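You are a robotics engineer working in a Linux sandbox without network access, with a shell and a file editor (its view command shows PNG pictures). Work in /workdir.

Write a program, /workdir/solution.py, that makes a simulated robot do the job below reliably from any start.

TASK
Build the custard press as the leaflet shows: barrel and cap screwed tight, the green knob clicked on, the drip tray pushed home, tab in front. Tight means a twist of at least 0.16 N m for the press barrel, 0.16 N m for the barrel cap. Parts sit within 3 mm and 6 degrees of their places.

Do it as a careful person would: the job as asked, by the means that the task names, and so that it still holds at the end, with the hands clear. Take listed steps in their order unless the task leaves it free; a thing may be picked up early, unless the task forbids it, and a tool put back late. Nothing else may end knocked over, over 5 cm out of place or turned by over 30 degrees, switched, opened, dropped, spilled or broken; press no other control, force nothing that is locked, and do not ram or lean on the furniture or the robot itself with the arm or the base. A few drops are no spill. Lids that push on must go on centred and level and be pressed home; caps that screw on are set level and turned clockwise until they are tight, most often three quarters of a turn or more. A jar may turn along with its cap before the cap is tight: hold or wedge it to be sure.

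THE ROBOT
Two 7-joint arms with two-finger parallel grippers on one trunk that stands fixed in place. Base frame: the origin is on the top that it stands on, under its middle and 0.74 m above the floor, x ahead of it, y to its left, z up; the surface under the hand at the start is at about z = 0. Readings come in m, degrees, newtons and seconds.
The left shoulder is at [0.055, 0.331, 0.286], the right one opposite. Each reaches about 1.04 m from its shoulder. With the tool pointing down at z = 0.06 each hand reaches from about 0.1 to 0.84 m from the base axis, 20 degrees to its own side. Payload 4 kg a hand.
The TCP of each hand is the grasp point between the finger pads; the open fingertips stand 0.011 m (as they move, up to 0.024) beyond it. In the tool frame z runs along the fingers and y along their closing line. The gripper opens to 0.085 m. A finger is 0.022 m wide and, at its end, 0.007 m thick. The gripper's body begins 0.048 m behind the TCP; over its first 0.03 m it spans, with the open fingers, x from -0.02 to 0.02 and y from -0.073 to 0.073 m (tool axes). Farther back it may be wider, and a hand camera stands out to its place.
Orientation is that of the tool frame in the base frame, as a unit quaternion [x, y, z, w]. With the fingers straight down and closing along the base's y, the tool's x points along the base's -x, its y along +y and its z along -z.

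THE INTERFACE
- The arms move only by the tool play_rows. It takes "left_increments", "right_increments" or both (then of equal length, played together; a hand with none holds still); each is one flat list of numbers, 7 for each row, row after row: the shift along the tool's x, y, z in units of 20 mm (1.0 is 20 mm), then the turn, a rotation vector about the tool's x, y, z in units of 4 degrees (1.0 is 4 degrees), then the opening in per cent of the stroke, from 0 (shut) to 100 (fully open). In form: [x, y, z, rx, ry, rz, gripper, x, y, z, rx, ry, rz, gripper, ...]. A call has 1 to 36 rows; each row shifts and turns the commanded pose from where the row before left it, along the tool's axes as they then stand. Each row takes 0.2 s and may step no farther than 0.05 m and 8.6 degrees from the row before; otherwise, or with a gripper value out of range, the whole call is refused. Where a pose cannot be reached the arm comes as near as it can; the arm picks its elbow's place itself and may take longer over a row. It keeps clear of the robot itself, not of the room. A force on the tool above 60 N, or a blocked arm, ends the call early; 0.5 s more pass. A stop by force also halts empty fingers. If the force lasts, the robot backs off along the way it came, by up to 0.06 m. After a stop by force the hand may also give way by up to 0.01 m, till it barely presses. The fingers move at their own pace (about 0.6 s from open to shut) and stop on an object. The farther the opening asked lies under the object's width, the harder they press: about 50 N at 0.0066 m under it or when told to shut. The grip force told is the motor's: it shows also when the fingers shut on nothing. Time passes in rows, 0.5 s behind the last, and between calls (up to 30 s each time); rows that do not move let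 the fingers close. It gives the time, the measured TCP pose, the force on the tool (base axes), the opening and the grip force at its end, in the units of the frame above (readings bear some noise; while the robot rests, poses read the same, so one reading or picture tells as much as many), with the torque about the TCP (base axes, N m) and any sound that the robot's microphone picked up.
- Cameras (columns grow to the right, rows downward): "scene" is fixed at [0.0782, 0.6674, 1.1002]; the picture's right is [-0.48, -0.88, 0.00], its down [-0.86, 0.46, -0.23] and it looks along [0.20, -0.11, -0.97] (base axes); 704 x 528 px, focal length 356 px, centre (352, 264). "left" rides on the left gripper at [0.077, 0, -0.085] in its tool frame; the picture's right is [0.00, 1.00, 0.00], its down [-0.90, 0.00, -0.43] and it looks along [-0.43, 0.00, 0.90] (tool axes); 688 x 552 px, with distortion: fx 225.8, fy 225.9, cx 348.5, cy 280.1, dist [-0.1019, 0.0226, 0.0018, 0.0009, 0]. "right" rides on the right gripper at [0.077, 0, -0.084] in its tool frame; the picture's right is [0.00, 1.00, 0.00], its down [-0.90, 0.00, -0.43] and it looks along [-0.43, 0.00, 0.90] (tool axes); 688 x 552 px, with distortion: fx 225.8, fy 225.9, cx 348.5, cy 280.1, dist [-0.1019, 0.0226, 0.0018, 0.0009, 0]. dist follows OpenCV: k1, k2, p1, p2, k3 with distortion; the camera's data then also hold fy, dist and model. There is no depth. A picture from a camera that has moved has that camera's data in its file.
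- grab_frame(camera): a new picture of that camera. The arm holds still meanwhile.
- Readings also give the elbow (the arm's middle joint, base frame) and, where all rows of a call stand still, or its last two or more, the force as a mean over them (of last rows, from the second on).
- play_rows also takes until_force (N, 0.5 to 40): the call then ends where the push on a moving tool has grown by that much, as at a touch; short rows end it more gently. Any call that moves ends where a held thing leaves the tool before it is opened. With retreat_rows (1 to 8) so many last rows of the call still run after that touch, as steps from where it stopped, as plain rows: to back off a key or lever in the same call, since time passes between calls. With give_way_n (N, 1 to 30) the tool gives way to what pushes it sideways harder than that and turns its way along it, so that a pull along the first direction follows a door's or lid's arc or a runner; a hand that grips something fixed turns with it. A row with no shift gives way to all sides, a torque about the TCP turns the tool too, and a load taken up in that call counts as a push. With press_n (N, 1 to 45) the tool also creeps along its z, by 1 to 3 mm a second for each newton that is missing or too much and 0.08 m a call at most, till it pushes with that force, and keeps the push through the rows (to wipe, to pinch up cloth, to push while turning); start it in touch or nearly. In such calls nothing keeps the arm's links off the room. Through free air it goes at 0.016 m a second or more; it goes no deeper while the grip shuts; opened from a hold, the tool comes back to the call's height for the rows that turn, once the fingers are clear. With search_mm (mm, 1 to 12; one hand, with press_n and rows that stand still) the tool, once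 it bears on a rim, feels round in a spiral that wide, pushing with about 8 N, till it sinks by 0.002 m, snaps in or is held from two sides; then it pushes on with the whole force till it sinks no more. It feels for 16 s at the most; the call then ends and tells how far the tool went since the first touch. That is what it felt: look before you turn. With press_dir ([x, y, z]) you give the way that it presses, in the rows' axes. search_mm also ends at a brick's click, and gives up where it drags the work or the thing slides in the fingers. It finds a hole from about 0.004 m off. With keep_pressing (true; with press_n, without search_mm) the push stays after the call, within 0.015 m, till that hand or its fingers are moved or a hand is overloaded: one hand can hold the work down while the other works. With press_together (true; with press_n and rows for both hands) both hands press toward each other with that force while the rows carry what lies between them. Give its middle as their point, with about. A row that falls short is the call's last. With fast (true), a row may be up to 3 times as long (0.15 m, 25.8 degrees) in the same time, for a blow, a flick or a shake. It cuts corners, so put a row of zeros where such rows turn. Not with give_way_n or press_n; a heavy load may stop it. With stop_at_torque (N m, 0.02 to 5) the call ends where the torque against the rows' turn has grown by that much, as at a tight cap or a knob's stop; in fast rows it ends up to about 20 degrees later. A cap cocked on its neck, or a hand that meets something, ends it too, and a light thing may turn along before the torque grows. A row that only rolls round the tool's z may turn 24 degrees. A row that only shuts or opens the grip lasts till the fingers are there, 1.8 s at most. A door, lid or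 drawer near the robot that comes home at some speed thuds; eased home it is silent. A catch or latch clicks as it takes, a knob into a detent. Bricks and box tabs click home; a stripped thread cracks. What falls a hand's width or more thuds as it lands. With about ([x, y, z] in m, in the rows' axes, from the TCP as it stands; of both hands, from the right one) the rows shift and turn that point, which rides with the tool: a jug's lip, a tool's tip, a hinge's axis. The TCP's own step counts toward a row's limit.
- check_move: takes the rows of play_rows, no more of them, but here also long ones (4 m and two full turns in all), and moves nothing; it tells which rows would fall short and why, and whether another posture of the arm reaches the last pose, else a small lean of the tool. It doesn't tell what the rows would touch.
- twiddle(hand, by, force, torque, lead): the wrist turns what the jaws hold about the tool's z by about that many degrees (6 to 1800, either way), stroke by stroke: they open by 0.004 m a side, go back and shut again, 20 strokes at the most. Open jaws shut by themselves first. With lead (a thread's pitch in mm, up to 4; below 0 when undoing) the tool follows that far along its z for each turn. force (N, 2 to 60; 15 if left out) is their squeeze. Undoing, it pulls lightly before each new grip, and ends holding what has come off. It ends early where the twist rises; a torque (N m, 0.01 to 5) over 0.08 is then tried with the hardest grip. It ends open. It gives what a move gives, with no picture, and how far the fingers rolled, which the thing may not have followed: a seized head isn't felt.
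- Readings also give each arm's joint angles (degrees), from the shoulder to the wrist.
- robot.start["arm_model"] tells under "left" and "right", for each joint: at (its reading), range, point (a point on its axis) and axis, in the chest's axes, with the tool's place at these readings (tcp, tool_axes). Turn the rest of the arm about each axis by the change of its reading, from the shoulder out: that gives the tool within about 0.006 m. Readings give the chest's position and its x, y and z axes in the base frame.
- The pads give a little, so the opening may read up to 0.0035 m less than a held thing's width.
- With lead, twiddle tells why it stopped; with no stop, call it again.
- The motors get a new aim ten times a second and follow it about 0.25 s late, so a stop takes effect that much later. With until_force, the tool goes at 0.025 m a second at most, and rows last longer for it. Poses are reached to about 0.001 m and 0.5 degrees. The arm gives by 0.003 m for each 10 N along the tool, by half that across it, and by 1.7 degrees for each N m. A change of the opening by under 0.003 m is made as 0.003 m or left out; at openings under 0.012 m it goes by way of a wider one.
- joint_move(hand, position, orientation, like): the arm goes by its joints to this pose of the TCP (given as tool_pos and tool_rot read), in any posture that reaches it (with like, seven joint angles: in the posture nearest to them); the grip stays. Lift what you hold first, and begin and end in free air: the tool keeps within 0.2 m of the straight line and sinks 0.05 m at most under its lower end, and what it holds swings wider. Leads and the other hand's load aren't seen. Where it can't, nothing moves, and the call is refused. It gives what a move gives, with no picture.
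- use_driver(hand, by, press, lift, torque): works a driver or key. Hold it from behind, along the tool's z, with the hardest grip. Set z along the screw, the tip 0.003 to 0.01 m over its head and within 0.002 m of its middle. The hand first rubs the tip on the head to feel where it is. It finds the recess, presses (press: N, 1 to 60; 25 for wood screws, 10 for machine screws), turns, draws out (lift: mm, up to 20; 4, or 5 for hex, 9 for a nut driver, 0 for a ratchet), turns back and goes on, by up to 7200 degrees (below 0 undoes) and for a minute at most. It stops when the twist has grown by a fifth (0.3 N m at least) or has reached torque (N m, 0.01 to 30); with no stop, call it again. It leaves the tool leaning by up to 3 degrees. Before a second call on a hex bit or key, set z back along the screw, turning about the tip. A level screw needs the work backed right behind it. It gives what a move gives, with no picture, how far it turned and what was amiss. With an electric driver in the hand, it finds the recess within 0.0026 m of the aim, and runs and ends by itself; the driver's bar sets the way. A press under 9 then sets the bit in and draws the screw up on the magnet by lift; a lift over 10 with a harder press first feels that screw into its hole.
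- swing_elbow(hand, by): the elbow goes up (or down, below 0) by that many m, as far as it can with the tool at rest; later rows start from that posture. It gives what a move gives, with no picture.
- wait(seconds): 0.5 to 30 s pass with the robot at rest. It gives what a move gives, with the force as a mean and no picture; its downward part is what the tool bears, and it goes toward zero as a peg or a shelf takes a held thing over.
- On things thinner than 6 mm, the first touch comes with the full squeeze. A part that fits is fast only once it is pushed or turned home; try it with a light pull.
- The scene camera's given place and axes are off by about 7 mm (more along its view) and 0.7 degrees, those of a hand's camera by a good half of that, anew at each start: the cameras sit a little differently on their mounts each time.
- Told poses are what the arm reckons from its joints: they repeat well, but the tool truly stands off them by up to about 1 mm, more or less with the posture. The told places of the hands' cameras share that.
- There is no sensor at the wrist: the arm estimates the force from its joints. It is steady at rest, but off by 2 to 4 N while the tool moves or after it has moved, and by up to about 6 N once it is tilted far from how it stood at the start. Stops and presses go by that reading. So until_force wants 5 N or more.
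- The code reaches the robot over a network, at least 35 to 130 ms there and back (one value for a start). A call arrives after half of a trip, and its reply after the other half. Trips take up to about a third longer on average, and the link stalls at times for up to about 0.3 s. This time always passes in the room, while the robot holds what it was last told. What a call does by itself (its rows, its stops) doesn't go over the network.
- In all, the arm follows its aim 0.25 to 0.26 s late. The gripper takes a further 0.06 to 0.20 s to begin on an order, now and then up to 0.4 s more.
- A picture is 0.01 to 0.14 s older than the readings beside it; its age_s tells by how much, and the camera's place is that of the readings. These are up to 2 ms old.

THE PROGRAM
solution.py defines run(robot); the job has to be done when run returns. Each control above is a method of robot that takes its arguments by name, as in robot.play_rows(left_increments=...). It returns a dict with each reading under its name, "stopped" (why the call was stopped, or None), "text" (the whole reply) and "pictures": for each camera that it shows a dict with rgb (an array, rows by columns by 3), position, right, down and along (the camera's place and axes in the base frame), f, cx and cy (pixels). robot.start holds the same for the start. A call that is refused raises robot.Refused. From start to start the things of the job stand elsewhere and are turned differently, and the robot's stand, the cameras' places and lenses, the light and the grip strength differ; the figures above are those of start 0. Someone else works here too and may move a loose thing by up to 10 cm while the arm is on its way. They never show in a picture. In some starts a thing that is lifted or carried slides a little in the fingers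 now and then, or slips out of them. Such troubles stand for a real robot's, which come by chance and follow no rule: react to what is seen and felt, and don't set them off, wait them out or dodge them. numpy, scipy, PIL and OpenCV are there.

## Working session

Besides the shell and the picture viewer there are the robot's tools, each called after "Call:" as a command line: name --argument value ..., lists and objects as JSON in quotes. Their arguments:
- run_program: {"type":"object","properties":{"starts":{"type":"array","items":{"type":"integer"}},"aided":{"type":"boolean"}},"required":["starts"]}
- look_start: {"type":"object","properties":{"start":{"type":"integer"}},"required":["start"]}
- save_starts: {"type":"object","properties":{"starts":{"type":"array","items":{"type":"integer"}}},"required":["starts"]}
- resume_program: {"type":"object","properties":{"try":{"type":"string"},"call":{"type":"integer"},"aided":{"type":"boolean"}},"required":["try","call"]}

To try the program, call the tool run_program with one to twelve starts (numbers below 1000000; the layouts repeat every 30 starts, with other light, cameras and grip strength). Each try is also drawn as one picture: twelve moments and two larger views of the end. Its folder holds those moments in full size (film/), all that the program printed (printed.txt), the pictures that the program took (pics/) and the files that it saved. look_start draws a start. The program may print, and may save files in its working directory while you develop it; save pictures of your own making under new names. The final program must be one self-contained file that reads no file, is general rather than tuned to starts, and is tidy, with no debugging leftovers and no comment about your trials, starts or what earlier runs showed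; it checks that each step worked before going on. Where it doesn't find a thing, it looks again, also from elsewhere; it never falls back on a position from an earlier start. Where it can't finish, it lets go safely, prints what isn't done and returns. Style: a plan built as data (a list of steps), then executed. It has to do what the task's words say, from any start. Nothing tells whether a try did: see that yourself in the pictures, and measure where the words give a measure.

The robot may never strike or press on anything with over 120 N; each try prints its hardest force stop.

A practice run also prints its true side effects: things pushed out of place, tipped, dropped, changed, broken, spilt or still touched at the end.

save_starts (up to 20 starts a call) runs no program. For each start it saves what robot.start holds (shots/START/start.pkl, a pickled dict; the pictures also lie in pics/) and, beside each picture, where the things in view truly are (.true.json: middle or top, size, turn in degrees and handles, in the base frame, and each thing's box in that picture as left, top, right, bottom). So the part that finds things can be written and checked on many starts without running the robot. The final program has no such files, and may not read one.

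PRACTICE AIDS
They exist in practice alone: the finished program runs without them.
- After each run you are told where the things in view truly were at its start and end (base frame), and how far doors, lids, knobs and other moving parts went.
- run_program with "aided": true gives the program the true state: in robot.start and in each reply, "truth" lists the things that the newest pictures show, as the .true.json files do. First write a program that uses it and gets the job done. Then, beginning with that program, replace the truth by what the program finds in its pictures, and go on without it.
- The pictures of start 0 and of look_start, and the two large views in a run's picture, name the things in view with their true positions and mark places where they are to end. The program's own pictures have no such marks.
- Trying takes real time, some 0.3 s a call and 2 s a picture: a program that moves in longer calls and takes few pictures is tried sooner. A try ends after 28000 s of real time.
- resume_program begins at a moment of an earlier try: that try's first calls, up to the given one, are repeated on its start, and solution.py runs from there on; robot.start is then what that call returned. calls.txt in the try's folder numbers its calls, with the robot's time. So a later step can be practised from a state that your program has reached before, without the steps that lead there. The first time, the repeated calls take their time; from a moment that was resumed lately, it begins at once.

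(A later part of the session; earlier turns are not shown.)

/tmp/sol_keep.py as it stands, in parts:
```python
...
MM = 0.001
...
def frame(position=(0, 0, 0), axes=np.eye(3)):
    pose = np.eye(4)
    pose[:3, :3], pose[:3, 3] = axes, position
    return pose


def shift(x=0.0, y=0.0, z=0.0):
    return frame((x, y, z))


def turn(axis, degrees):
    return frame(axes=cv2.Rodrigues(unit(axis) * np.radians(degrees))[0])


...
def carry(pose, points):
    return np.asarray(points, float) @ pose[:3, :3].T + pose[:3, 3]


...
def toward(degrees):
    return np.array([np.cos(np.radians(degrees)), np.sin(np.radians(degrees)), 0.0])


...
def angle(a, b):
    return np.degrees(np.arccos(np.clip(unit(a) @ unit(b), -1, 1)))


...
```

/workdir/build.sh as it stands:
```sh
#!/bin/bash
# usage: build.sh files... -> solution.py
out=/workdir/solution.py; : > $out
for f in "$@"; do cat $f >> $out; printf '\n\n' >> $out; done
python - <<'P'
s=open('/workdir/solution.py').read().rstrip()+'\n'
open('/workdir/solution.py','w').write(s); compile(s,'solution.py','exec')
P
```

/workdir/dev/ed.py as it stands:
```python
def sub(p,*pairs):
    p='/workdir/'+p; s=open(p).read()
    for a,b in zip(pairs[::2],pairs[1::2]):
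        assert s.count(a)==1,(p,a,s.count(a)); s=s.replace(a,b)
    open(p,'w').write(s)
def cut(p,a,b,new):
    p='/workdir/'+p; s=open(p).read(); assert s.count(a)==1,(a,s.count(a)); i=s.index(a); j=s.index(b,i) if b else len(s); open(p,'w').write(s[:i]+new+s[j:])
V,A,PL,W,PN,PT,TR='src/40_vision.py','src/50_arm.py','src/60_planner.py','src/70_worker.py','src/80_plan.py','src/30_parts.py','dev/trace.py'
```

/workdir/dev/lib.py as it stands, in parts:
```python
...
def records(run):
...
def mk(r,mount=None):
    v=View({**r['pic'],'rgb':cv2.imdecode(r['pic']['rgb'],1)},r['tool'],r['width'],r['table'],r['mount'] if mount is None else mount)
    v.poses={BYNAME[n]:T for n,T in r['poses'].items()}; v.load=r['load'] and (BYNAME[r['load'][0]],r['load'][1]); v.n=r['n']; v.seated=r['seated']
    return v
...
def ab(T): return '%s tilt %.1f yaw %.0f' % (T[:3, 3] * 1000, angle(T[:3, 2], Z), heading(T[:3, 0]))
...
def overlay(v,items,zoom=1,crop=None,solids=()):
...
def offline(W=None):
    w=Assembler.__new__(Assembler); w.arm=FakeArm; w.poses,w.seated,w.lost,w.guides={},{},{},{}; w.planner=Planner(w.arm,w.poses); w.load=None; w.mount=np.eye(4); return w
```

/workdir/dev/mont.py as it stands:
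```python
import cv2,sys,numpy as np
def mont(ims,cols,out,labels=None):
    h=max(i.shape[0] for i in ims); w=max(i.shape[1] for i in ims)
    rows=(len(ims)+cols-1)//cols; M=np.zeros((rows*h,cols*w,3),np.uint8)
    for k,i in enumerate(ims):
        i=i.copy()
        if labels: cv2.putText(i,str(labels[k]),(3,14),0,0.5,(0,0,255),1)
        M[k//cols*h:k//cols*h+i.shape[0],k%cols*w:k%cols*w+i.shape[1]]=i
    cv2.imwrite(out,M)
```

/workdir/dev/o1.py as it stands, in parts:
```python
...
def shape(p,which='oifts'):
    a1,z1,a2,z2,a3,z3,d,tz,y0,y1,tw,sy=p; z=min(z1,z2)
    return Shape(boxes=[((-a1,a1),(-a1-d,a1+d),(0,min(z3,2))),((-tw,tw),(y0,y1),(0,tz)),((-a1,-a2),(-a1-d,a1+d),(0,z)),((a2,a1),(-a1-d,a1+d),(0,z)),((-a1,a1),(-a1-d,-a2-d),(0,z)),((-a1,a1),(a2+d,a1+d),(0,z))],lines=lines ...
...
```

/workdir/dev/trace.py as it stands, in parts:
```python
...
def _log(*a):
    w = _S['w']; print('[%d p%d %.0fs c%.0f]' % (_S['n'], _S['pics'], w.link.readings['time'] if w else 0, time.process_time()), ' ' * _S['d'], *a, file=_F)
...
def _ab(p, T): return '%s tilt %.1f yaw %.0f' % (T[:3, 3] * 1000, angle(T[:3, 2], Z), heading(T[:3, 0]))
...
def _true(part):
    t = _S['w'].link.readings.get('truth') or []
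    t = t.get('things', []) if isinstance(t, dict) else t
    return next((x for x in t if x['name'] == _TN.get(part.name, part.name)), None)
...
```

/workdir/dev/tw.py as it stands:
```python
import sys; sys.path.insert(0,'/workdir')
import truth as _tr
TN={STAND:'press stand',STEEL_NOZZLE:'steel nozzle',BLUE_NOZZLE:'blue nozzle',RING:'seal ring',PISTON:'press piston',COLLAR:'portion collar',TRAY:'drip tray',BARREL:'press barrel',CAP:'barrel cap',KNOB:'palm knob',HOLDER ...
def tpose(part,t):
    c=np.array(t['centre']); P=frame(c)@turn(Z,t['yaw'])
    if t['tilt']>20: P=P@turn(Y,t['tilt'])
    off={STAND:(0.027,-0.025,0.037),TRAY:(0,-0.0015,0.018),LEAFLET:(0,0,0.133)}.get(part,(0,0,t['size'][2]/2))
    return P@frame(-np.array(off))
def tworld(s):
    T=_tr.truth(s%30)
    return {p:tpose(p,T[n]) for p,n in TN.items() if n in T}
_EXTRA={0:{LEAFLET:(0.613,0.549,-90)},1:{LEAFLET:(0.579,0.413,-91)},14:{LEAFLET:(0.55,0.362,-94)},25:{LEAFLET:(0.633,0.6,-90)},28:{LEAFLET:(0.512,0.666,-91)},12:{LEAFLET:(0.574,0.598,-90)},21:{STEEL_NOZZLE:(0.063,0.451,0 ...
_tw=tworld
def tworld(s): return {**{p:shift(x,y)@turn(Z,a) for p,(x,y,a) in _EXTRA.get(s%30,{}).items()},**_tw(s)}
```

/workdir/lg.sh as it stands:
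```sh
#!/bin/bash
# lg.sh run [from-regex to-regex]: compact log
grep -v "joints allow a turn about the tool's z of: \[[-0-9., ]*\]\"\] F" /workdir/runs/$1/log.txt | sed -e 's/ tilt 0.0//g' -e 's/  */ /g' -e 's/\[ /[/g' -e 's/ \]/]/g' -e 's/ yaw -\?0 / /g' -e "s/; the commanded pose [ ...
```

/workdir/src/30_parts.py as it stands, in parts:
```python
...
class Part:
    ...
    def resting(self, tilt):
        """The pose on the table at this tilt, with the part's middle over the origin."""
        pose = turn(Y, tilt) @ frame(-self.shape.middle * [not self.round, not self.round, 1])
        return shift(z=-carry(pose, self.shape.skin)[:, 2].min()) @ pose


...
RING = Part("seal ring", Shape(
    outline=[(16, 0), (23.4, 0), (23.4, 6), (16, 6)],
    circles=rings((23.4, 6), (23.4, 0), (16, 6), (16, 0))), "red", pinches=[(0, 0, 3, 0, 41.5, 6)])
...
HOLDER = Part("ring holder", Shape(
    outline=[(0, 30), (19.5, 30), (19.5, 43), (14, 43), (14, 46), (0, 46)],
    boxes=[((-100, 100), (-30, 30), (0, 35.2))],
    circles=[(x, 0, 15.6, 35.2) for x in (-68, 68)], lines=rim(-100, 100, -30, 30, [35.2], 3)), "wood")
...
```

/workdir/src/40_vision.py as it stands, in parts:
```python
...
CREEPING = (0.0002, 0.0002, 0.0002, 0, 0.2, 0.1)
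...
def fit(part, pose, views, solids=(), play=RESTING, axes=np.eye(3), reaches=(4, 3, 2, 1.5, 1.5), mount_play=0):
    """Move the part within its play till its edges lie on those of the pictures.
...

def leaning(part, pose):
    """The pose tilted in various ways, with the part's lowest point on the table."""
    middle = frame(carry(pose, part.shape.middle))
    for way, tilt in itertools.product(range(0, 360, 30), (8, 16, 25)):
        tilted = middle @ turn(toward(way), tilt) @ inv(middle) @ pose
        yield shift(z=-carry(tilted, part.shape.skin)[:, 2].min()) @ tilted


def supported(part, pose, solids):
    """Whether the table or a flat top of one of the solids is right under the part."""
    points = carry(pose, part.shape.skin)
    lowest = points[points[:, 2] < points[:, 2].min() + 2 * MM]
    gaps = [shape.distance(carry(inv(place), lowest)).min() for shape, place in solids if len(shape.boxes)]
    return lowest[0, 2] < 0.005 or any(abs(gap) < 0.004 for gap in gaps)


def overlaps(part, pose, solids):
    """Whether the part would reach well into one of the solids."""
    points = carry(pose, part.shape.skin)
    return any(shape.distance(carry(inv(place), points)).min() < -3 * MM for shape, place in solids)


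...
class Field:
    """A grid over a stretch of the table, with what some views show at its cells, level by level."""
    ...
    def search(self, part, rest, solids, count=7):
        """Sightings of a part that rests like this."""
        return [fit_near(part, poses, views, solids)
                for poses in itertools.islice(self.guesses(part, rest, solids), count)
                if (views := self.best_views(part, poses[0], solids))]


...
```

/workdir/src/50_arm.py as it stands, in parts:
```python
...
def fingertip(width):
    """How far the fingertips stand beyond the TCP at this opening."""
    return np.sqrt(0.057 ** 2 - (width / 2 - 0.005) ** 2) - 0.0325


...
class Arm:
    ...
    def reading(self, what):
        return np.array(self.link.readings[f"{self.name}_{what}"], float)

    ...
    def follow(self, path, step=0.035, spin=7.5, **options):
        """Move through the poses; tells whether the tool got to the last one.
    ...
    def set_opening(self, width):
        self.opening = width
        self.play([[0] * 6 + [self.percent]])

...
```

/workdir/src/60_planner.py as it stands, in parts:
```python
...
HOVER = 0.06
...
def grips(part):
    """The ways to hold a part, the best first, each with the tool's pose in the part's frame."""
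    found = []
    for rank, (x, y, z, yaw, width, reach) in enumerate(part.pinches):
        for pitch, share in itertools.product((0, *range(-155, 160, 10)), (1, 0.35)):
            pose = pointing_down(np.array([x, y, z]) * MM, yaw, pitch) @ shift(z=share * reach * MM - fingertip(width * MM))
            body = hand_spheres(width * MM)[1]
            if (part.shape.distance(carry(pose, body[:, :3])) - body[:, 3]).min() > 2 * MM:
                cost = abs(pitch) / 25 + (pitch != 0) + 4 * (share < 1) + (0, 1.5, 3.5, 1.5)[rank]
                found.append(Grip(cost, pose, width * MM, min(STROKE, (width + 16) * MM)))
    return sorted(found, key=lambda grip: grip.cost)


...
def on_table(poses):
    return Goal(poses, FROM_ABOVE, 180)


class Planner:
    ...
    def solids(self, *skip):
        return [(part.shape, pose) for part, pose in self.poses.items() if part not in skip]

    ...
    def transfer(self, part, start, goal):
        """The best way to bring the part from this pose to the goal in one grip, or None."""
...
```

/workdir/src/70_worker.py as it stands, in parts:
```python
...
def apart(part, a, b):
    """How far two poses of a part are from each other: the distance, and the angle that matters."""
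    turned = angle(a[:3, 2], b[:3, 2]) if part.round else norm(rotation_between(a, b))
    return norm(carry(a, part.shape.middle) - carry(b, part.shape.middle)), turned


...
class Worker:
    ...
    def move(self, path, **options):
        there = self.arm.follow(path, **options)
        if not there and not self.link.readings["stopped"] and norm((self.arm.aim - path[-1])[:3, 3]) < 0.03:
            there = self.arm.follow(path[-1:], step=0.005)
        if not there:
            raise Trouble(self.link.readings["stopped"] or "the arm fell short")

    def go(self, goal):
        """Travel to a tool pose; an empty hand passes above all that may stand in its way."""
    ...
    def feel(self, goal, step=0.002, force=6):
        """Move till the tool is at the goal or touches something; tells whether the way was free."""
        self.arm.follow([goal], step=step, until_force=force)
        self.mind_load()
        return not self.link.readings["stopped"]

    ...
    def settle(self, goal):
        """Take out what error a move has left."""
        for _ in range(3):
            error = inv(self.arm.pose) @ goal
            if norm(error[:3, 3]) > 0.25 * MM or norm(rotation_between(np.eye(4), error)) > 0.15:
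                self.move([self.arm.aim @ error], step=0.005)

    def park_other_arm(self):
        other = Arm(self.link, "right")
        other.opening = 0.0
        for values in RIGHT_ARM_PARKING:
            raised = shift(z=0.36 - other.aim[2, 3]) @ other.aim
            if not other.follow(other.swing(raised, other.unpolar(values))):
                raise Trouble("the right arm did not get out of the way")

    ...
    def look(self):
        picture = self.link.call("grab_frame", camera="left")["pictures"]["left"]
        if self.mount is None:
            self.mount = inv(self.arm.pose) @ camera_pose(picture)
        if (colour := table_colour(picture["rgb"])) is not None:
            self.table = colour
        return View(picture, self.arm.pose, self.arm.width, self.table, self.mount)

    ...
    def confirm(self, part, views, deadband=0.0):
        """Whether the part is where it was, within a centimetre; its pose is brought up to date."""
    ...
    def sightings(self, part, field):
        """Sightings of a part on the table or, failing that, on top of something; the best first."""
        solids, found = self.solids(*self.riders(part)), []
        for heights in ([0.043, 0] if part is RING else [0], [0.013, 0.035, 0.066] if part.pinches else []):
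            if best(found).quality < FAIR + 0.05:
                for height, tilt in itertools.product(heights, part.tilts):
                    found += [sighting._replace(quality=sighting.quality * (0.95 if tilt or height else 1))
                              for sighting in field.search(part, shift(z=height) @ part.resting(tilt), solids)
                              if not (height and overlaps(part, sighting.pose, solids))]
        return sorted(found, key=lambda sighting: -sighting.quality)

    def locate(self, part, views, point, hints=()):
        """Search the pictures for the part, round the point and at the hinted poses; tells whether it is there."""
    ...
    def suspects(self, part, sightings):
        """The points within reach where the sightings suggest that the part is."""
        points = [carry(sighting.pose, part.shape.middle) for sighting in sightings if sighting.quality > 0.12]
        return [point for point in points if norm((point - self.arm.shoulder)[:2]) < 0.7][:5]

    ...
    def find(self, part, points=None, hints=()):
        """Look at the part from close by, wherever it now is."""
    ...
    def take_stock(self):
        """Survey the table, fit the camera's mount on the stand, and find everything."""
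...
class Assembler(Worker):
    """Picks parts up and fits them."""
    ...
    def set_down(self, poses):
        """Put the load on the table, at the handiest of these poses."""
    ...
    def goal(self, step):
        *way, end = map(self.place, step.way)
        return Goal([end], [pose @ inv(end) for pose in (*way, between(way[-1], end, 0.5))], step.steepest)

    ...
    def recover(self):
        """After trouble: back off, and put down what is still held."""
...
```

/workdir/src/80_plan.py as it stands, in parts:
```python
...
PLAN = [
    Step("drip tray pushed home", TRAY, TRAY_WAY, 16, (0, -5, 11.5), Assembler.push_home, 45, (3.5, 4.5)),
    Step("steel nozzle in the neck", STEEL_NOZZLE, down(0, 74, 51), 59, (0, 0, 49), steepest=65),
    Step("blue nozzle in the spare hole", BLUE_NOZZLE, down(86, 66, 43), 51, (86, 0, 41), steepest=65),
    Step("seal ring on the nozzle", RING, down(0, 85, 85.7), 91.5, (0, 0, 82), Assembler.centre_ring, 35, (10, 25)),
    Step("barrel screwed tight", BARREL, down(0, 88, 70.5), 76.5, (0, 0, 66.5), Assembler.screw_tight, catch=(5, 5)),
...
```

Call:
run_program --starts '[11,6]' --aided true

```text
start 11: the program ran to its end; ended at 307 s after 187 calls; force stops 0; side effects: none; picture: runs/029_start11/film.png
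truly, at the start (base frame, m): press stand middle [0.405, 0.14, 0.037], turned 8.0 degrees; steel nozzle middle [0.461, 0.561, 0.018], turned 98.0 degrees; blue nozzle middle [0.361, 0.596, 0.018], turned 57.0 degrees; seal ring middle [0.199, 0.405, 0.046], turned 102.0 degrees; press piston middle [0.321, -0.047, 0.062], turned 56.0 degrees; portion collar middle [0.332, 0.288, 0.01], turned 33.0 degrees; drip tray middle [0.134, 0.152, 0.018], turned -122.0 degrees; press barrel middle [0.193, 0.03, 0.048], turned 82.0 degrees; barrel cap middle [0.442, 0.401, 0.009], turned 121.0 degrees; palm knob middle [0.364, 0.503, 0.016], turned -90.0 degrees; nozzle holder middle [0.199, 0.405, 0.023], turned -78.0 degrees; short sleeve middle [0.255, -0.177, 0.015], turned 90.0 degrees; custard press leaflet middle [0.625, 0.295, 0.133], turned -90.0 degrees; lifting knob middle [0.32, -0.22, 0.018], turned 90.0 degrees; long sleeve middle [0.255, -0.24, 0.03], turned 90.0 degrees; brown egg middle [0.314, -0.316, 0.036], turned 90.0 degrees
truly, at the end (base frame, m): press stand middle [0.405, 0.14, 0.037], turned 8.0 degrees; blue nozzle middle [0.361, 0.596, 0.018], turned 57.0 degrees; seal ring middle [0.195, 0.408, 0.046], turned 105.0 degrees; press piston middle [0.321, -0.047, 0.062], turned 56.0 degrees; portion collar middle [0.332, 0.288, 0.01], turned 33.0 degrees; drip tray middle [0.134, 0.152, 0.018], turned -122.0 degrees; press barrel middle [0.193, 0.03, 0.048], turned 82.0 degrees; barrel cap middle [0.442, 0.401, 0.009], turned 121.0 degrees; nozzle holder middle [0.194, 0.407, 0.023], turned -78.0 degrees; small cracker sandwich middle [0.26, 0.79, 0.011], turned -85.0 degrees; custard press leaflet middle [0.625, 0.295, 0.133], turned -90.0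 degrees; fried spring roll middle [0.145, 0.79, 0.012], turned -6.0 degrees
truly, parts that move: pink snack box right inner wall turns from 90 (shut) to 0 (open) degrees: 0 at the start, 0 to 0 on the way, 0 at the end; pink snack box right wall top turns from 90 (shut) to 0 (open) degrees: 0 at the start, 0 to 0 on the way, 0 at the end

start 6: the program ran to its end; ended at 477 s after 259 calls; force stops 0; side effects: none; picture: runs/029_start6/film.png
truly, at the start (base frame, m): press stand middle [0.279, 0.306, 0.037], turned 140.0 degrees; steel nozzle middle [0.623, 0.34, 0.018], turned -38.0 degrees; blue nozzle middle [0.365, 0.452, 0.018], turned -135.0 degrees; seal ring middle [0.46, 0.41, 0.046], turned 45.0 degrees; press piston middle [0.475, 0.124, 0.062], turned 175.0 degrees; portion collar middle [0.414, 0.196, 0.01], turned -167.0 degrees; drip tray middle [0.171, 0.151, 0.018], turned -116.0 degrees; press barrel middle [0.202, 0.034, 0.048], turned 36.0 degrees; barrel cap middle [0.487, 0.302, 0.009], turned -139.0 degrees; palm knob middle [0.551, 0.214, 0.016], turned -151.0 degrees; nozzle holder middle [0.46, 0.41, 0.023], turned -135.0 degrees; custard press leaflet middle [0.596, 0.007, 0.133], turned -131.0 degrees; fried spring roll middle [0.591, 0.668, 0.012], turned -51.0 degrees; small cracker sandwich middle [0.672, 0.587, 0.011], turned -130.0 degrees; custard pot middle [0.739, 0.52, 0.015], turned -135.0 degrees; pink snack box right inner wall middle [0.709, 0.705, 0.001], turned to 0.0 degrees (shut 90.0, open 0.0)
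truly, at the end (base frame, m): press stand middle [0.279, 0.306, 0.037], turned 140.0 degrees; steel nozzle middle [0.623, 0.34, 0.018], turned -38.0 degrees; blue nozzle middle [0.365, 0.452, 0.018], turned -135.0 degrees; seal ring middle [0.46, 0.412, 0.047], turned 41.0 degrees; press piston middle [0.475, 0.124, 0.062], turned 175.0 degrees; portion collar middle [0.414, 0.196, 0.01], turned -167.0 degrees; drip tray middle [0.171, 0.151, 0.018], turned -116.0 degrees; press barrel middle [0.202, 0.034, 0.048], turned 36.0 degrees; barrel cap middle [0.487, 0.302, 0.009], turned -139.0 degrees; palm knob middle [0.551, 0.214, 0.016], turned -151.0 degrees; brown egg middle [-0.072, -0.233, 0.036], turned 45.0 degrees; brown egg middle [-0.12, -0.281, 0.036], turned 45.0 degrees; brown egg middle [-0.12, -0.185, 0.036], turned 45.0 degrees; brown egg middle [-0.168, -0.233, 0.036], turned 45.0 degrees; egg holder middle [-0.12, -0.233, 0.011], turned -135.0 degrees; long sleeve middle [-0.06, -0.138, 0.03], turned 45.0 degrees
truly, parts that move: pink snack box right inner wall turns from 90 (shut) to 0 (open) degrees: 0 at the start, 0 to 0 on the way, 0 at the end; pink snack box right wall top turns from 90 (shut) to 0 (open) degrees: 0 at the start, 0 to 0 on the way, 0 at the end
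```

```bash
cd /workdir && for s in 11 6; do echo == $s; grep EXP runs/029_start$s/log.txt | sed -e 's/  */ /g' -e 's/\[ /[/g' -e 's/^EXP //' | awk '/^\[/{print ""} {printf "%s | ",$0}' | cut -c1-420; echo; done; ./lg.sh 029_start11 | tail -22
```

```text
== 11

[48 p19 117s c43] EXP trouble stopped in row 3 (left hand): the held thing left the tool; the commanded pose is now the measured one | 
[70 p26 150s c44] EXP trouble stopped in row 2 (left hand): the held thing left the tool; the commanded pose is now the measured one | 
[86 p31 176s c46] EXP trouble stopped in row 3 (left hand): the held thing left the tool; the commanded pose is now the measured one | 
[102 p36 196s c47] EXP trouble stopped in row 3 (left hand): the held thing left the tool; the commanded pose is now the measured one | 
[127 p44 233s c49] EXP 38 0 38 True lean 25  | open [-0.2 1.1 -2.7] t0 w58.3 f0.0 | shut [-1.1 0.2 -5.6] t0 w39.1 f2.1 | up5 [0.1 0.1 -3.2] t1 w38.7 f1.2 | up9 [2.3 -0. 0.4] t1 w38.7 f1.0 | shaken [2.9 0. 1.1] t1 w38.7 f1.4 | 
[141 p49 250s c51] EXP trouble stopped in row 3 (left hand): the held thing left the tool; the commanded pose is now the measured one | 
[171 p58 284s c53] EXP 45 3 36 True lean 25  | open [-2.6 -0.4 -5.3] t0 w58.3 f0.1 | shut [-2.4 -0.4 -5.7] t0 w45.6 f1.6 | up5 [-2.2 -0.6 -5.2] t0 w45.6 f0.4 | up9 [-0.9 -0.2 -2. ] t5 w36.0 f1.5 | shaken [-1.2 0.2 -1.9] t5 w36.0 f1.8 | eased [4.3 0.3 10.6] t0 w40.9 f0.1 | 
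[185 p63 304s c54] EXP trouble stopped in row 3 (left hand): the held thing left the tool; the commanded pose is now the measured one | 

== 6

[57 p22 129s c42] EXP 41 0 41 True lean 0  | open [-0.4 -0.5 -2.9] t0 w58.5 f0.1 | shut [-0.7 0.4 -6.2] t0 w41.6 f6.9 | up5 [-0.2 0.5 -6.6] t0 w39.3 f1.4 | up9 [-0.5 0.4 -6.1] t0 w39.3 f1.1 | shaken [-0.6 0.4 -6.5] t0 w39.3 f1.3 | 
[85 p31 165s c44] EXP 43.5 0 36 True lean 0  | open [0.1 1.4 -3.5] t0 w58.0 f0.1 | shut [0.1 0.2 -6. ] t0 w44.5 f1.0 | up5 [-0.3 0.2 -3.8] t1 w44.5 f0.1 | up9 [-0.2 -2.4 3.2] t0 w35.9 f0.2 | shaken [0.6 -3.4 12.8] t0 w35.9 f0.0 | eased [0.6 -3.2 13.6] t0 w40.8 f0.1 | 
[112 p44 212s c49] EXP trouble the arm fell short | 
[140 p57 261s c54] EXP trouble the arm fell short | 
[171 p71 316s c60] EXP trouble the seal ring is nowhere in sight | 
[202 p84 375s c66] EXP trouble the arm fell short | 
[230 p97 426s c73] EXP trouble the arm fell short | 
[258 p110 476s c78] EXP trouble the arm fell short | 

[131 p46 238s] locate seal ring -> True [198.5 407.9 43.] yaw 0
[133 p47 242s] confirm seal ring -> True q 0.67 moved [0.9 -0.3]
[141 p49 250s] . play_rows {} ['stopped in row 3: the held thing left the tool'] F [-2.3 -0.9 2.4]
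[141 p49 250s] EXP trouble stopped in row 3: the held thing left the tool
[141 p49 250s] recover 
[143 p49 253s] find seal ring
[147 p51 258s] confirm ring holder -> True q 0.78 moved [-2.5 4.3]
[147 p51 258s] sightings seal ring -> 0.72 [198.3 408.1 43.] | 0.01 [154.1 392.4 43.]
[147 p51 258s] locate seal ring -> True [198.3 408.1 43.] yaw -0
[171 p58 284s] EXP 45 3 36 True lean 25 
EXP open [-2.6 -0.4 -5.3] t0 w58.3 f0.1
EXP shut [-2.4 -0.4 -5.7] t0 w45.6 f1.6
EXP up5 [-2.2 -0.6 -5.2] t0 w45.6 f0.4
EXP up9 [-0.9 -0.2 -2.] t5 w36.0 f1.5
EXP shaken [-1.2 0.2 -1.9] t5 w36.0 f1.8
EXP eased [4.3 0.3 10.6] t0 w40.9 f0.1
[171 p58 284s] find seal ring
[175 p60 290s] sightings seal ring -> 0.75 [196.2 407.9 43.] | 0.01 [132.4 404.7 0.]
[175 p60 290s] locate seal ring -> True [196.2 407.9 43.] yaw -0
[185 p63 304s] . play_rows {} ['stopped in row 3: the held thing left the tool'] F [-1.8 2.3 3.4]
[185 p63 304s] EXP trouble stopped in row 3: the held thing left the tool
[185 p63 304s] recover 
```

```bash
cd /workdir && python - <<'E'
exec(open('dev/ed.py').read())
cut(V,"def leaning(part, pose):","def supported",'''def leaning(part, pose):
    """The pose tilted in various ways, with the part's lowest point as high as it was."""
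    middle, floor = frame(carry(pose, part.shape.middle)), carry(pose, part.shape.skin)[:, 2].min()
    for way, tilt in itertools.product(range(0, 360, 30), (8, 16, 25)):
        tilted = middle @ turn(toward(way), tilt) @ inv(middle) @ pose
        yield shift(z=floor - carry(tilted, part.shape.skin)[:, 2].min()) @ tilted


''')
cut(W,"                    found += [sighting._replace","        return sorted(found",'''                    for sighting in field.search(part, shift(z=height) @ part.resting(tilt), solids):
                        doubt = 0.5 if height and overlaps(part, sighting.pose, solids) else 0.05 * bool(tilt or height)
                        found.append(sighting._replace(quality=sighting.quality * (1 - doubt)))
''')
E
cat > dev/t13.py <<'E'
# t13.py run part pics.. : locate round the true place
exec(open('/workdir/dev/lib.py').read())
run,name=sys.argv[1:3]; part=next(p for p in TN if p.name.startswith(name)); R=records(run); ims=[]
for g in sys.argv[3:]:
    idx=[int(k)-1 for k in g.split(',')]; vs=[mk(R[i]) for i in idx]
    w=offline(); w.poses.update({p:T for p,T in vs[-1].poses.items() if p is not part})
    t=R[idx[-1]]['truth']; t=t.get('things',[]) if isinstance(t,dict) else t or []
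    t=next((x for x in t if x['name']==TN[part]),None); pt=np.array(t['centre']); t0=time.time()
    S=w.sightings(part,Field(vs,pt[:2]-.18,pt[:2]+.18)); ok=w.locate(part,vs,pt)
    print(g,'truth',pt*1000,t['tilt'],['%.2f %s'%(s.quality,ab(s.pose)) for s in S[:2]],ok,ok and (carry(w.poses[part],part.shape.middle)*1000,ab(w.poses[part]),round(fit(part,w.poses[part],vs,w.solids(part),CREEPING).quality,2)),'t %.1f'%(time.time()-t0))
    T=w.poses[part] if ok else frame(pt)
    ims+=[cv2.resize(overlay(v,[(part,T)],3,30,w.solids(part)),(330,330)) for v in vs[:2]]
mont(ims,4,'/workdir/v/a.png',['']*len(ims))
E
./lg.sh 029_start6 | grep -m6 -A1 "sightings seal" | tail -8; python dev/t13.py 029_start6 seal 32,33; cp v/a.png v/b.png; python dev/t13.py 028_start6 seal 63,64,65,66,67,68,69,70,71,72
```

```text
[89 p33 170s] sightings seal ring -> 0.06 [499.2 418.9 43.] | 0.02 [411. 431. 13.]
[89 p33 170s] locate seal ring -> False 
--
[109 p43 198s] sightings seal ring -> 0.20 [-10.6 -176.8 0.] | 0.05 [499.4 424.5 35.]
[112 p44 212s] . play_rows {} ['left hand out of reach, approached as far as the arm can: row 12 (row 12: joint 6 at its end (1 is at the shoulder); short by 0.007 m and 3.0 degrees)'] F [-0.4 0.8 1.8]
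--
[117 p46 221s] sightings seal ring -> 0.03 [498.6 418.2 43.] | 0.01 [412.1 434.5 0.]
[117 p46 221s] locate seal ring -> False 
32,33 truth [460. 412.  47.] 12 ['0.45 [460.3 413.6  43. ] tilt 0.0 yaw -0', '0.06 [499.2 418.8  43. ] tilt 0.0 yaw -0'] True (array([460.5, 412. ,  45.5]), '[460.5 411.4  42.5] tilt 12.4 yaw 0', np.float64(0.81)) t 1.3
63,64,65,66,67,68,69,70,71,72 truth [451. 397.  45.] 19 ['0.34 [451.1 397.2  43. ] tilt 0.0 yaw -0', '0.03 [437.5 395.3  35. ] tilt 0.0 yaw 0'] True (array([451.2, 397.7,  45.3]), '[451.7 398.4  42.4] tilt 16.2 yaw -1', np.float64(0.81)) t 3.3
```

```bash
cd /workdir && python - <<'E'
exec(open('dev/ed.py').read())
sub(W,'''        return [point for point in points if norm((point - self.arm.shoulder)[:2]) < 0.7][:5]''',
'''        own, other = (self.arm.shoulder[:2] * [1, side] for side in (1, -1))
        return [point for point in points if norm(point[:2] - own) < 0.7 and norm(point[:2] - other) > 0.2][:5]''')
E
cat > dev/x2.py <<'E'
def run(robot):
    w = Assembler(robot); w.park_other_arm(); w.take_stock(); step = PLAN[3]; arm = w.arm
    def ring():
        v = w.look(); t = _true(RING)
        if not t: return 'unseen'
        return '%s t%s w%.1f f%.1f' % (np.round(carry(inv(arm.pose), t['centre']) * 1000 - [0, 0, fingertip(arm.width) * 1000]).astype(int), t['tilt'], arm.width * 1000, arm.reading('grasp_force'))
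    def mv(path, step):
        n = 0
        while not arm.follow(path, step=step) and n < 2: n += 1; path = path[-1:]
        return '*' * n
    A, B, C, D = (44, 3.3, 39.5), (41, 3.3, 41), (45.5, 3.3, 39.5), 'wall'
    for variant in (A, C, B, A, C, B, A, C, B, D, D):
        try:
            w.find(RING); home = w.poses[HOLDER] @ shift(z=0.043)
            if apart(RING, w.poses[RING], home)[0] > 0.0035 or apart(RING, w.poses[RING], home)[1] > 4:
                _log('EXP reset from', _ab(RING, inv(home) @ w.poses[RING]))
                w.pick(RING, w.planner.transfer(RING, w.poses[RING], on_table([home]))); w.set_down([home @ shift(z=0.004)]); w.find(RING)
            tr = w.planner.transfer(RING, w.poses[RING], w.goal(step)); hold = inv(w.poses[RING]) @ tr.pick
            if variant == 'wall':
                arm.opening = 0.017; w.go(tr.pick @ shift(y=0.0175, z=-HOVER)); w.confirm(RING, [w.look()])
                pick = w.poses[RING] @ hold @ shift(y=0.0175, z=fingertip(0.0415) - fingertip(0.017))
                w.move([shift(z=0.016) @ pick], step=0.008); w.settle(shift(z=0.016) @ pick)
                ok = w.feel(shift(z=0.004) @ pick, step=0.001, force=5); pick = shift(z=0.0006) @ arm.aim; w.move([pick], step=0.002)
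                first = second = 0
            else:
                first, deeper, second = variant
                arm.opening = 0.058; w.go(tr.pick @ shift(z=-HOVER)); w.confirm(RING, [w.look()])
                pick = shift(z=-deeper * MM) @ w.poses[RING] @ hold
                ok = w.feel(pick, step=0.005, force=9); w.confirm(RING, [w.look()]); pick = shift(z=-deeper * MM) @ w.poses[RING] @ hold
                if not ok: pick[2, 3] = max(pick[2, 3], arm.aim[2, 3] + 0.0005)
                w.settle(pick)
            out = []
            arm.set_opening(first * MM); out.append('shut ' + ring())
            s = mv([shift(z=0.005) @ pick], 0.002); out.append('up5' + s + ring())
            if second != first: arm.set_opening(second * MM); out.append('tight ' + ring())
            s = mv([shift(z=0.03) @ pick], 0.005); up = shift(z=0.08) @ pick; out.append('up30' + s + ring())
            s = mv([up, shift(x=0.05) @ up, shift(y=0.05) @ up, up, shift(z=0.02) @ pick], 0.045); out.append('shaken' + s + ring())
            w.settle(shift(z=0.02) @ pick); mv([shift(z=0.001) @ pick], 0.003); arm.set_opening(0.02 if variant == 'wall' else 0.058); mv([arm.aim @ shift(z=-HOVER)], 0.012)
            _log('EXP', variant, ok, 'lean %.0f' % angle(pick[:3, 2], -Z), ' | '.join(out))
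        except Trouble as e:
            _log('EXP trouble', e); w.recover()
E
./build.sh src/[1-8]0*.py dev/trace.py dev/x2.py
```

```text
(no output)
```

Call:
run_program --starts '[11,6,8]' --aided true

```text
start 11: the program ran to its end; ended at 537 s after 397 calls; force stops 4, the hardest at 70 N; side effects: none; picture: runs/030_start11/film.png
truly, at the start (base frame, m): press stand middle [0.405, 0.14, 0.037], turned 8.0 degrees; steel nozzle middle [0.461, 0.561, 0.018], turned 98.0 degrees; blue nozzle middle [0.361, 0.596, 0.018], turned 57.0 degrees; seal ring middle [0.199, 0.405, 0.046], turned 102.0 degrees; press piston middle [0.321, -0.047, 0.062], turned 56.0 degrees; portion collar middle [0.332, 0.288, 0.01], turned 33.0 degrees; drip tray middle [0.134, 0.152, 0.018], turned -122.0 degrees; press barrel middle [0.193, 0.03, 0.048], turned 82.0 degrees; barrel cap middle [0.442, 0.401, 0.009], turned 121.0 degrees; palm knob middle [0.364, 0.503, 0.016], turned -90.0 degrees; nozzle holder middle [0.199, 0.405, 0.023], turned -78.0 degrees; short sleeve middle [0.255, -0.177, 0.015], turned 90.0 degrees; custard press leaflet middle [0.625, 0.295, 0.133], turned -90.0 degrees; lifting knob middle [0.32, -0.22, 0.018], turned 90.0 degrees; long sleeve middle [0.255, -0.24, 0.03], turned 90.0 degrees; brown egg middle [0.314, -0.316, 0.036], turned 90.0 degrees
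truly, at the end (base frame, m): press stand middle [0.405, 0.14, 0.037], turned 8.0 degrees; steel nozzle middle [0.461, 0.561, 0.018], turned 98.0 degrees; seal ring middle [0.187, 0.406, 0.046], turned 122.0 degrees; press piston middle [0.321, -0.047, 0.062], turned 56.0 degrees; portion collar middle [0.332, 0.288, 0.01], turned 33.0 degrees; drip tray middle [0.134, 0.152, 0.018], turned -122.0 degrees; press barrel middle [0.193, 0.03, 0.048], turned 82.0 degrees; barrel cap middle [0.442, 0.401, 0.009], turned 121.0 degrees; palm knob middle [0.364, 0.503, 0.016], turned -90.0 degrees; nozzle holder middle [0.187, 0.404, 0.023], turned -85.0 degrees; small cracker sandwich middle [0.26, 0.79, 0.011], turned -85.0 degrees; custard pot middle [0.355, 0.79, 0.015], turned -90.0 degrees; custard press leaflet middle [0.625, 0.295, 0.133], turned -90.0 degrees
truly, parts that move: pink snack box right inner wall turns from 90 (shut) to 0 (open) degrees: 0 at the start, 0 to 0 on the way, 0 at the end; pink snack box right wall top turns from 90 (shut) to 0 (open) degrees: 0 at the start, 0 to 0 on the way, 0 at the end

start 6: the program ran to its end; ended at 448 s after 314 calls; force stops 3, the hardest at 66 N; side effects: none; picture: runs/030_start6/film.png
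truly, at the start (base frame, m): press stand middle [0.279, 0.306, 0.037], turned 140.0 degrees; steel nozzle middle [0.623, 0.34, 0.018], turned -38.0 degrees; blue nozzle middle [0.365, 0.452, 0.018], turned -135.0 degrees; seal ring middle [0.46, 0.41, 0.046], turned 45.0 degrees; press piston middle [0.475, 0.124, 0.062], turned 175.0 degrees; portion collar middle [0.414, 0.196, 0.01], turned -167.0 degrees; drip tray middle [0.171, 0.151, 0.018], turned -116.0 degrees; press barrel middle [0.202, 0.034, 0.048], turned 36.0 degrees; barrel cap middle [0.487, 0.302, 0.009], turned -139.0 degrees; palm knob middle [0.551, 0.214, 0.016], turned -151.0 degrees; nozzle holder middle [0.46, 0.41, 0.023], turned -135.0 degrees; custard press leaflet middle [0.596, 0.007, 0.133], turned -131.0 degrees; fried spring roll middle [0.591, 0.668, 0.012], turned -51.0 degrees; small cracker sandwich middle [0.672, 0.587, 0.011], turned -130.0 degrees; custard pot middle [0.739, 0.52, 0.015], turned -135.0 degrees; pink snack box right inner wall middle [0.709, 0.705, 0.001], turned to 0.0 degrees (shut 90.0, open 0.0)
truly, at the end (base frame, m): press stand middle [0.279, 0.306, 0.037], turned 140.0 degrees; steel nozzle middle [0.623, 0.34, 0.018], turned -38.0 degrees; blue nozzle middle [0.365, 0.452, 0.018], turned -135.0 degrees; seal ring middle [0.458, 0.42, 0.045], turned 74.0 degrees; press piston middle [0.475, 0.124, 0.062], turned 175.0 degrees; portion collar middle [0.414, 0.196, 0.01], turned -167.0 degrees; drip tray middle [0.171, 0.151, 0.018], turned -116.0 degrees; press barrel middle [0.202, 0.034, 0.048], turned 36.0 degrees; barrel cap middle [0.487, 0.302, 0.009], turned -139.0 degrees; palm knob middle [0.551, 0.214, 0.016], turned -151.0 degrees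; nozzle holder middle [0.463, 0.407, 0.023], turned -135.0 degrees; small cracker sandwich middle [0.672, 0.587, 0.011], turned -130.0 degrees; custard pot middle [0.739, 0.52, 0.015], turned -135.0 degrees; brown egg middle [-0.072, -0.233, 0.036], turned 45.0 degrees; brown egg middle [-0.12, -0.281, 0.036], turned 45.0 degrees; brown egg middle [-0.12, -0.185, 0.036], turned 45.0 degrees
truly, parts that move: pink snack box right inner wall turns from 90 (shut) to 0 (open) degrees: 0 at the start, 0 to 0 on the way, 0 at the end; pink snack box right wall top turns from 90 (shut) to 0 (open) degrees: 0 at the start, 0 to 0 on the way, 0 at the end

start 8: the program ran to its end; ended at 427 s after 321 calls; force stops 0; side effects: none; picture: runs/030_start8/film.png
truly, at the start (base frame, m): press stand middle [0.286, 0.505, 0.037], turned -94.0 degrees; steel nozzle middle [0.421, 0.708, 0.018], turned 23.0 degrees; blue nozzle middle [0.423, 0.495, 0.018], turned 23.0 degrees; seal ring middle [0.11, 0.687, 0.046], turned 65.0 degrees; press piston middle [0.328, 0.349, 0.062], turned 156.0 degrees; portion collar middle [0.208, 0.173, 0.01], turned -123.0 degrees; drip tray middle [0.234, 0.338, 0.018], turned -87.0 degrees; press barrel middle [0.323, 0.205, 0.048], turned 90.0 degrees; barrel cap middle [0.267, 0.652, 0.009], turned 74.0 degrees; palm knob middle [0.348, 0.703, 0.016], turned 71.0 degrees; nozzle holder middle [0.11, 0.687, 0.023], turned -115.0 degrees; lifting knob middle [0.32, -0.02, 0.018], turned 90.0 degrees; long sleeve middle [0.255, -0.04, 0.03], turned 90.0 degrees; short sleeve middle [0.255, 0.023, 0.015], turned 90.0 degrees; brown egg middle [0.314, -0.116, 0.036], turned 90.0 degrees; brown egg middle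 [0.246, -0.116, 0.036], turned 90.0 degrees
truly, at the end (base frame, m): press stand middle [0.286, 0.505, 0.037], turned -94.0 degrees; steel nozzle middle [0.421, 0.708, 0.018], turned 23.0 degrees; blue nozzle middle [0.423, 0.495, 0.018], turned 23.0 degrees; seal ring middle [0.113, 0.686, 0.046], turned 75.0 degrees; press piston middle [0.328, 0.349, 0.062], turned 156.0 degrees; portion collar middle [0.208, 0.173, 0.01], turned -123.0 degrees; drip tray middle [0.234, 0.338, 0.018], turned -87.0 degrees; press barrel middle [0.323, 0.205, 0.048], turned 90.0 degrees; barrel cap middle [0.267, 0.652, 0.009], turned 74.0 degrees; palm knob middle [0.348, 0.703, 0.016], turned 71.0 degrees; nozzle holder middle [0.111, 0.685, 0.023], turned -116.0 degrees; fried spring roll middle [0.145, 0.99, 0.012], turned -6.0 degrees; small cracker sandwich middle [0.26, 0.99, 0.011], turned -85.0 degrees; custard pot middle [0.355, 0.99, 0.015], turned -90.0 degrees
truly, parts that move: pink snack box right inner wall turns from 90 (shut) to 0 (open) degrees: 0 at the start, 0 to 0 on the way, 0 at the end; pink snack box right wall top turns from 90 (shut) to 0 (open) degrees: 0 at the start, 0 to 0 on the way, 0 at the end
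```

```bash
cd /workdir && for s in 11 6 8; do echo == $s; grep EXP runs/030_start$s/log.txt | sed -e 's/  */ /g' -e 's/\[ /[/g' -e 's/^\[[0-9]* \(p[0-9]*\) [^]]*\] EXP/\1/' -e 's/; the commanded.*//' | cut -c1-260; done
```

```text
== 11
p23 (44, 3.3, 39.5) True lean 25 shut [-1 0 -6] t0 w45.3 f4.0 | up5*[0 0 -3] t0 w45.0 f1.4 | tight [0 0 -4] t0 w38.7 f0.2 | up30[3 0 5] t1 w38.7 f1.0 | shaken[4 0 4] t0 w38.7 f0.6
p32 (45.5, 3.3, 39.5) True lean 25 shut [-3 0 -6] t1 w45.3 f5.3 | up5*[-2 0 -3] t0 w44.3 f0.9 | tight [-1 0 -4] t0 w40.0 f0.5 | up30[2 0 2] t2 w39.1 f0.7 | shaken[6 0 9] t0 w39.1 f0.0
p34 reset from [1.7 3.7 0. ] tilt 0.0 yaw -102
p38 trouble the seal ring is not as it was in the fingers
p41 reset from [1.3 4.2 0. ] tilt 0.0 yaw -102
p45 trouble the seal ring is not as it was in the fingers
p48 reset from [2.1 2.9 0. ] tilt 0.0 yaw -102
p62 (45.5, 3.3, 39.5) True lean 25 shut [-2 1 -6] t0 w45.9 f0.1 | up5[-1 -1 -3] t0 w45.9 f0.1 | tight [-1 0 -3] t0 w40.9 f1.6 | up30[9 1 18] t0 w40.0 f0.0 | shaken[5 0 10] t0 w40.0 f0.2
p70 (41, 3.3, 41) True lean 25 shut [-2 0 -6] t0 w45.9 f21.1 | up5*[-1 0 -5] t0 w41.2 f0.5 | up30[-1 0 -4] t1 w41.2 f0.3 | shaken[-1 0 -3] t1 w41.2 f0.7
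p72 reset from [1. 4.4 0. ] tilt 0.0 yaw -102
p86 (44, 3.3, 39.5) True lean 25 shut [-2 0 -6] t0 w45.3 f49.6 | up5*[-1 0 -3] t0 w44.3 f1.5 | tight [-1 0 -4] t0 w39.7 f1.6 | up30[9 -1 19] t0 w39.1 f0.1 | shaken[6 -1 9] t0 w39.1 f0.1
p95 (45.5, 3.3, 39.5) True lean 25 shut [-5 0 -4] t0 w45.9 f0.0 | up5[-5 0 -3] t0 w46.5 f0.7 | tight [-3 0 0] t0 w39.7 f1.9 | up30[-2 0 0] t1 w39.7 f1.3 | shaken[-2 1 0] t1 w39.7 f0.8
p97 reset from [0.2 3.7 0. ] tilt 0.0 yaw -101
p110 (41, 3.3, 41) True lean 25 shut [-3 0 -6] t0 w45.6 f20.2 | up5*[-2 -1 -4] t1 w41.2 f0.6 | up30[8 0 19] t0 w40.9 f0.0 | shaken[5 -1 10] t0 w40.9 f0.1
p117 wall False lean 25 shut [5 -19 6] t0 w0.0 f40.4 | up5*[7 -19 8] t0 w0.0 f40.3 | up30[18 -19 31] t0 w0.0 f40.1 | shaken[13 -19 22] t0 w0.0 f40.3
p124 wall False lean 25 shut [7 -15 5] t2 w0.0 f39.2 | up5[9 -15 7] t0 w0.0 f39.0 | up30[20 -15 31] t0 w0.0 f39.2 | shaken[15 -16 20] t0 w0.0 f39.9
== 6
p23 (44, 3.3, 39.5) True lean 0 shut [-1 0 -8] t0 w44.7 f1.4 | up5[-1 0 -9] t0 w44.7 f1.1 | tight [-1 0 -4] t0 w39.5 f1.6 | up30[0 0 21] t0 w38.5 f0.0 | shaken[0 -1 10] t0 w38.5 f0.0
p32 (45.5, 3.3, 39.5) True lean 0 shut [0 0 -8] t0 w46.0 f0.1 | up5[-1 0 -3] t0 w46.0 f0.1 | tight [0 0 -4] t0 w38.5 f3.7 | up30[0 0 22] t0 w40.3 f0.0 | shaken[1 1 11] t0 w40.3 f0.0
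p40 (41, 3.3, 41) True lean 0 shut [-1 1 -9] t0 w42.4 f4.1 | up5[0 1 -5] t0 w41.1 f0.6 | up30[0 0 -5] t1 w41.1 f1.8 | shaken[0 0 -4] t2 w41.1 f1.4
p42 reset from [0.9 -3.5 0. ] tilt 0.0 yaw -45
p46 trouble the seal ring is not as it was in the fingers
p56 (45.5, 3.3, 39.5) True lean 0 shut [-1 0 -8] t0 w45.2 f0.1 | up5[0 0 -7] t3 w45.5 f0.7 | tight [0 0 -4] t0 w39.5 f1.7 | up30[0 1 1] t1 w38.7 f1.3 | shaken[-1 0 1] t1 w38.7 f1.4
p58 reset from [-1.4 -5.7 0. ] tilt 0.0 yaw -45
p71 (41, 3.3, 41) True lean 12 shut [0 1 -9] t11 w45.5 f22.0 | up5*[0 0 -8] t10 w40.3 f0.5 | up30[0 0 -8] t10 w40.3 f1.2 | shaken[0 1 -8] t10 w40.3 f1.2
p73 reset from [-1.2 2.6 0.8] tilt 10.1 yaw -44
p76 trouble stopped in row 3 (left hand): the held thing left the tool
p80 reset from [1.9 3.6 0.8] tilt 15.2 yaw -45
p83 trouble stopped in row 3 (left hand): the held thing left the tool
p87 reset from [3.8 8.7 2.3] tilt 12.5 yaw -45
p90 trouble stopped in row 5 (left hand): the held thing left the tool
p93 reset from [4. 9.1 -0.3] tilt 15.9 yaw -44
p95 trouble the fingers did not close on the seal ring
p97 reset from [3.4 7.9 -0.8] tilt 18.9 yaw -44
p100 trouble stopped in row 3 (left hand): the held thing left the tool
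== 8
p23 (44, 3.3, 39.5) True lean 0 shut [0 0 -8] t0 w45.1 f1.4 | up5[0 0 -6] t1 w44.7 f0.5 | tight [0 0 -3] t0 w40.7 f3.5 | up30[-1 0 -4] t1 w39.9 f1.8 | shaken[0 0 -4] t0 w39.9 f1.7
p32 (45.5, 3.3, 39.5) True lean 0 shut [-1 0 -9] t1 w46.0 f0.5 | up5[0 0 -10] t1 w46.0 f0.0 | tight [0 0 -5] t0 w39.7 f1.7 | up30[-1 0 -5] t0 w39.7 f1.4 | shaken[0 0 -4] t0 w39.7 f0.8
p40 (41, 3.3, 41) True lean 0 shut [0 0 -9] t0 w42.4 f1.6 | up5[0 0 -10] t0 w41.6 f0.7 | up30[0 0 -9] t0 w41.6 f0.9 | shaken[0 0 -9] t0 w41.6 f0.8
p49 (44, 3.3, 39.5) True lean 0 shut [0 0 -9] t0 w44.3 f0.2 | up5[0 0 -9] t0 w44.3 f0.3 | tight [0 0 -6] t4 w39.9 f1.7 | up30[1 0 -6] t4 w39.9 f1.7 | shaken[0 0 -6] t4 w39.9 f1.5
p58 (45.5, 3.3, 39.5) True lean 0 shut [1 0 -9] t0 w45.6 f0.2 | up5[0 -1 -7] t0 w45.6 f0.6 | tight [0 0 -5] t0 w39.9 f1.4 | up30[0 0 -5] t0 w39.9 f1.5 | shaken[1 0 -4] t0 w39.9 f1.5
p66 (41, 3.3, 41) True lean 0 shut [1 0 -9] t1 w41.6 f0.4 | up5[1 0 -10] t1 w41.6 f0.9 | up30[0 0 -10] t1 w41.6 f1.0 | shaken[0 0 -10] t1 w41.6 f0.9
p75 (44, 3.3, 39.5) True lean 0 shut [-1 0 -8] t0 w44.3 f0.6 | up5[-1 0 -9] t0 w44.3 f0.8 | tight [0 0 -6] t1 w39.9 f1.4 | up30[1 0 -5] t1 w39.9 f1.1 | shaken[0 -1 -5] t1 w39.9 f0.9
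p84 (45.5, 3.3, 39.5) True lean 0 shut [0 0 -9] t0 w46.0 f0.0 | up5[1 0 -4] t0 w46.0 f0.1 | tight [0 0 -5] t0 w40.3 f1.5 | up30[0 -1 -5] t1 w40.3 f1.1 | shaken[1 0 -6] t1 w40.3 f1.1
p92 (41, 3.3, 41) True lean 0 shut [0 0 -9] t0 w42.8 f2.2 | up5[1 0 -9] t0 w41.6 f1.2 | up30[0 0 -8] t0 w41.6 f1.5 | shaken[0 1 -9] t0 w41.6 f1.1
p99 wall True lean 0 shut [1 -18 0] t0 w10.5 f45.1 | up5[1 -17 0] t0 w10.5 f44.7 | up30[1 -17 -1] t0 w10.5 f43.9 | shaken[1 -17 -1] t0 w10.5 f44.8
p106 wall False lean 0 shut [0 -18 0] t0 w10.5 f44.9 | up5[1 -17 0] t0 w10.5 f44.5 | up30[0 -18 1] t0 w10.5 f44.9 | shaken[1 -17 0] t1 w10.5 f45.5
```

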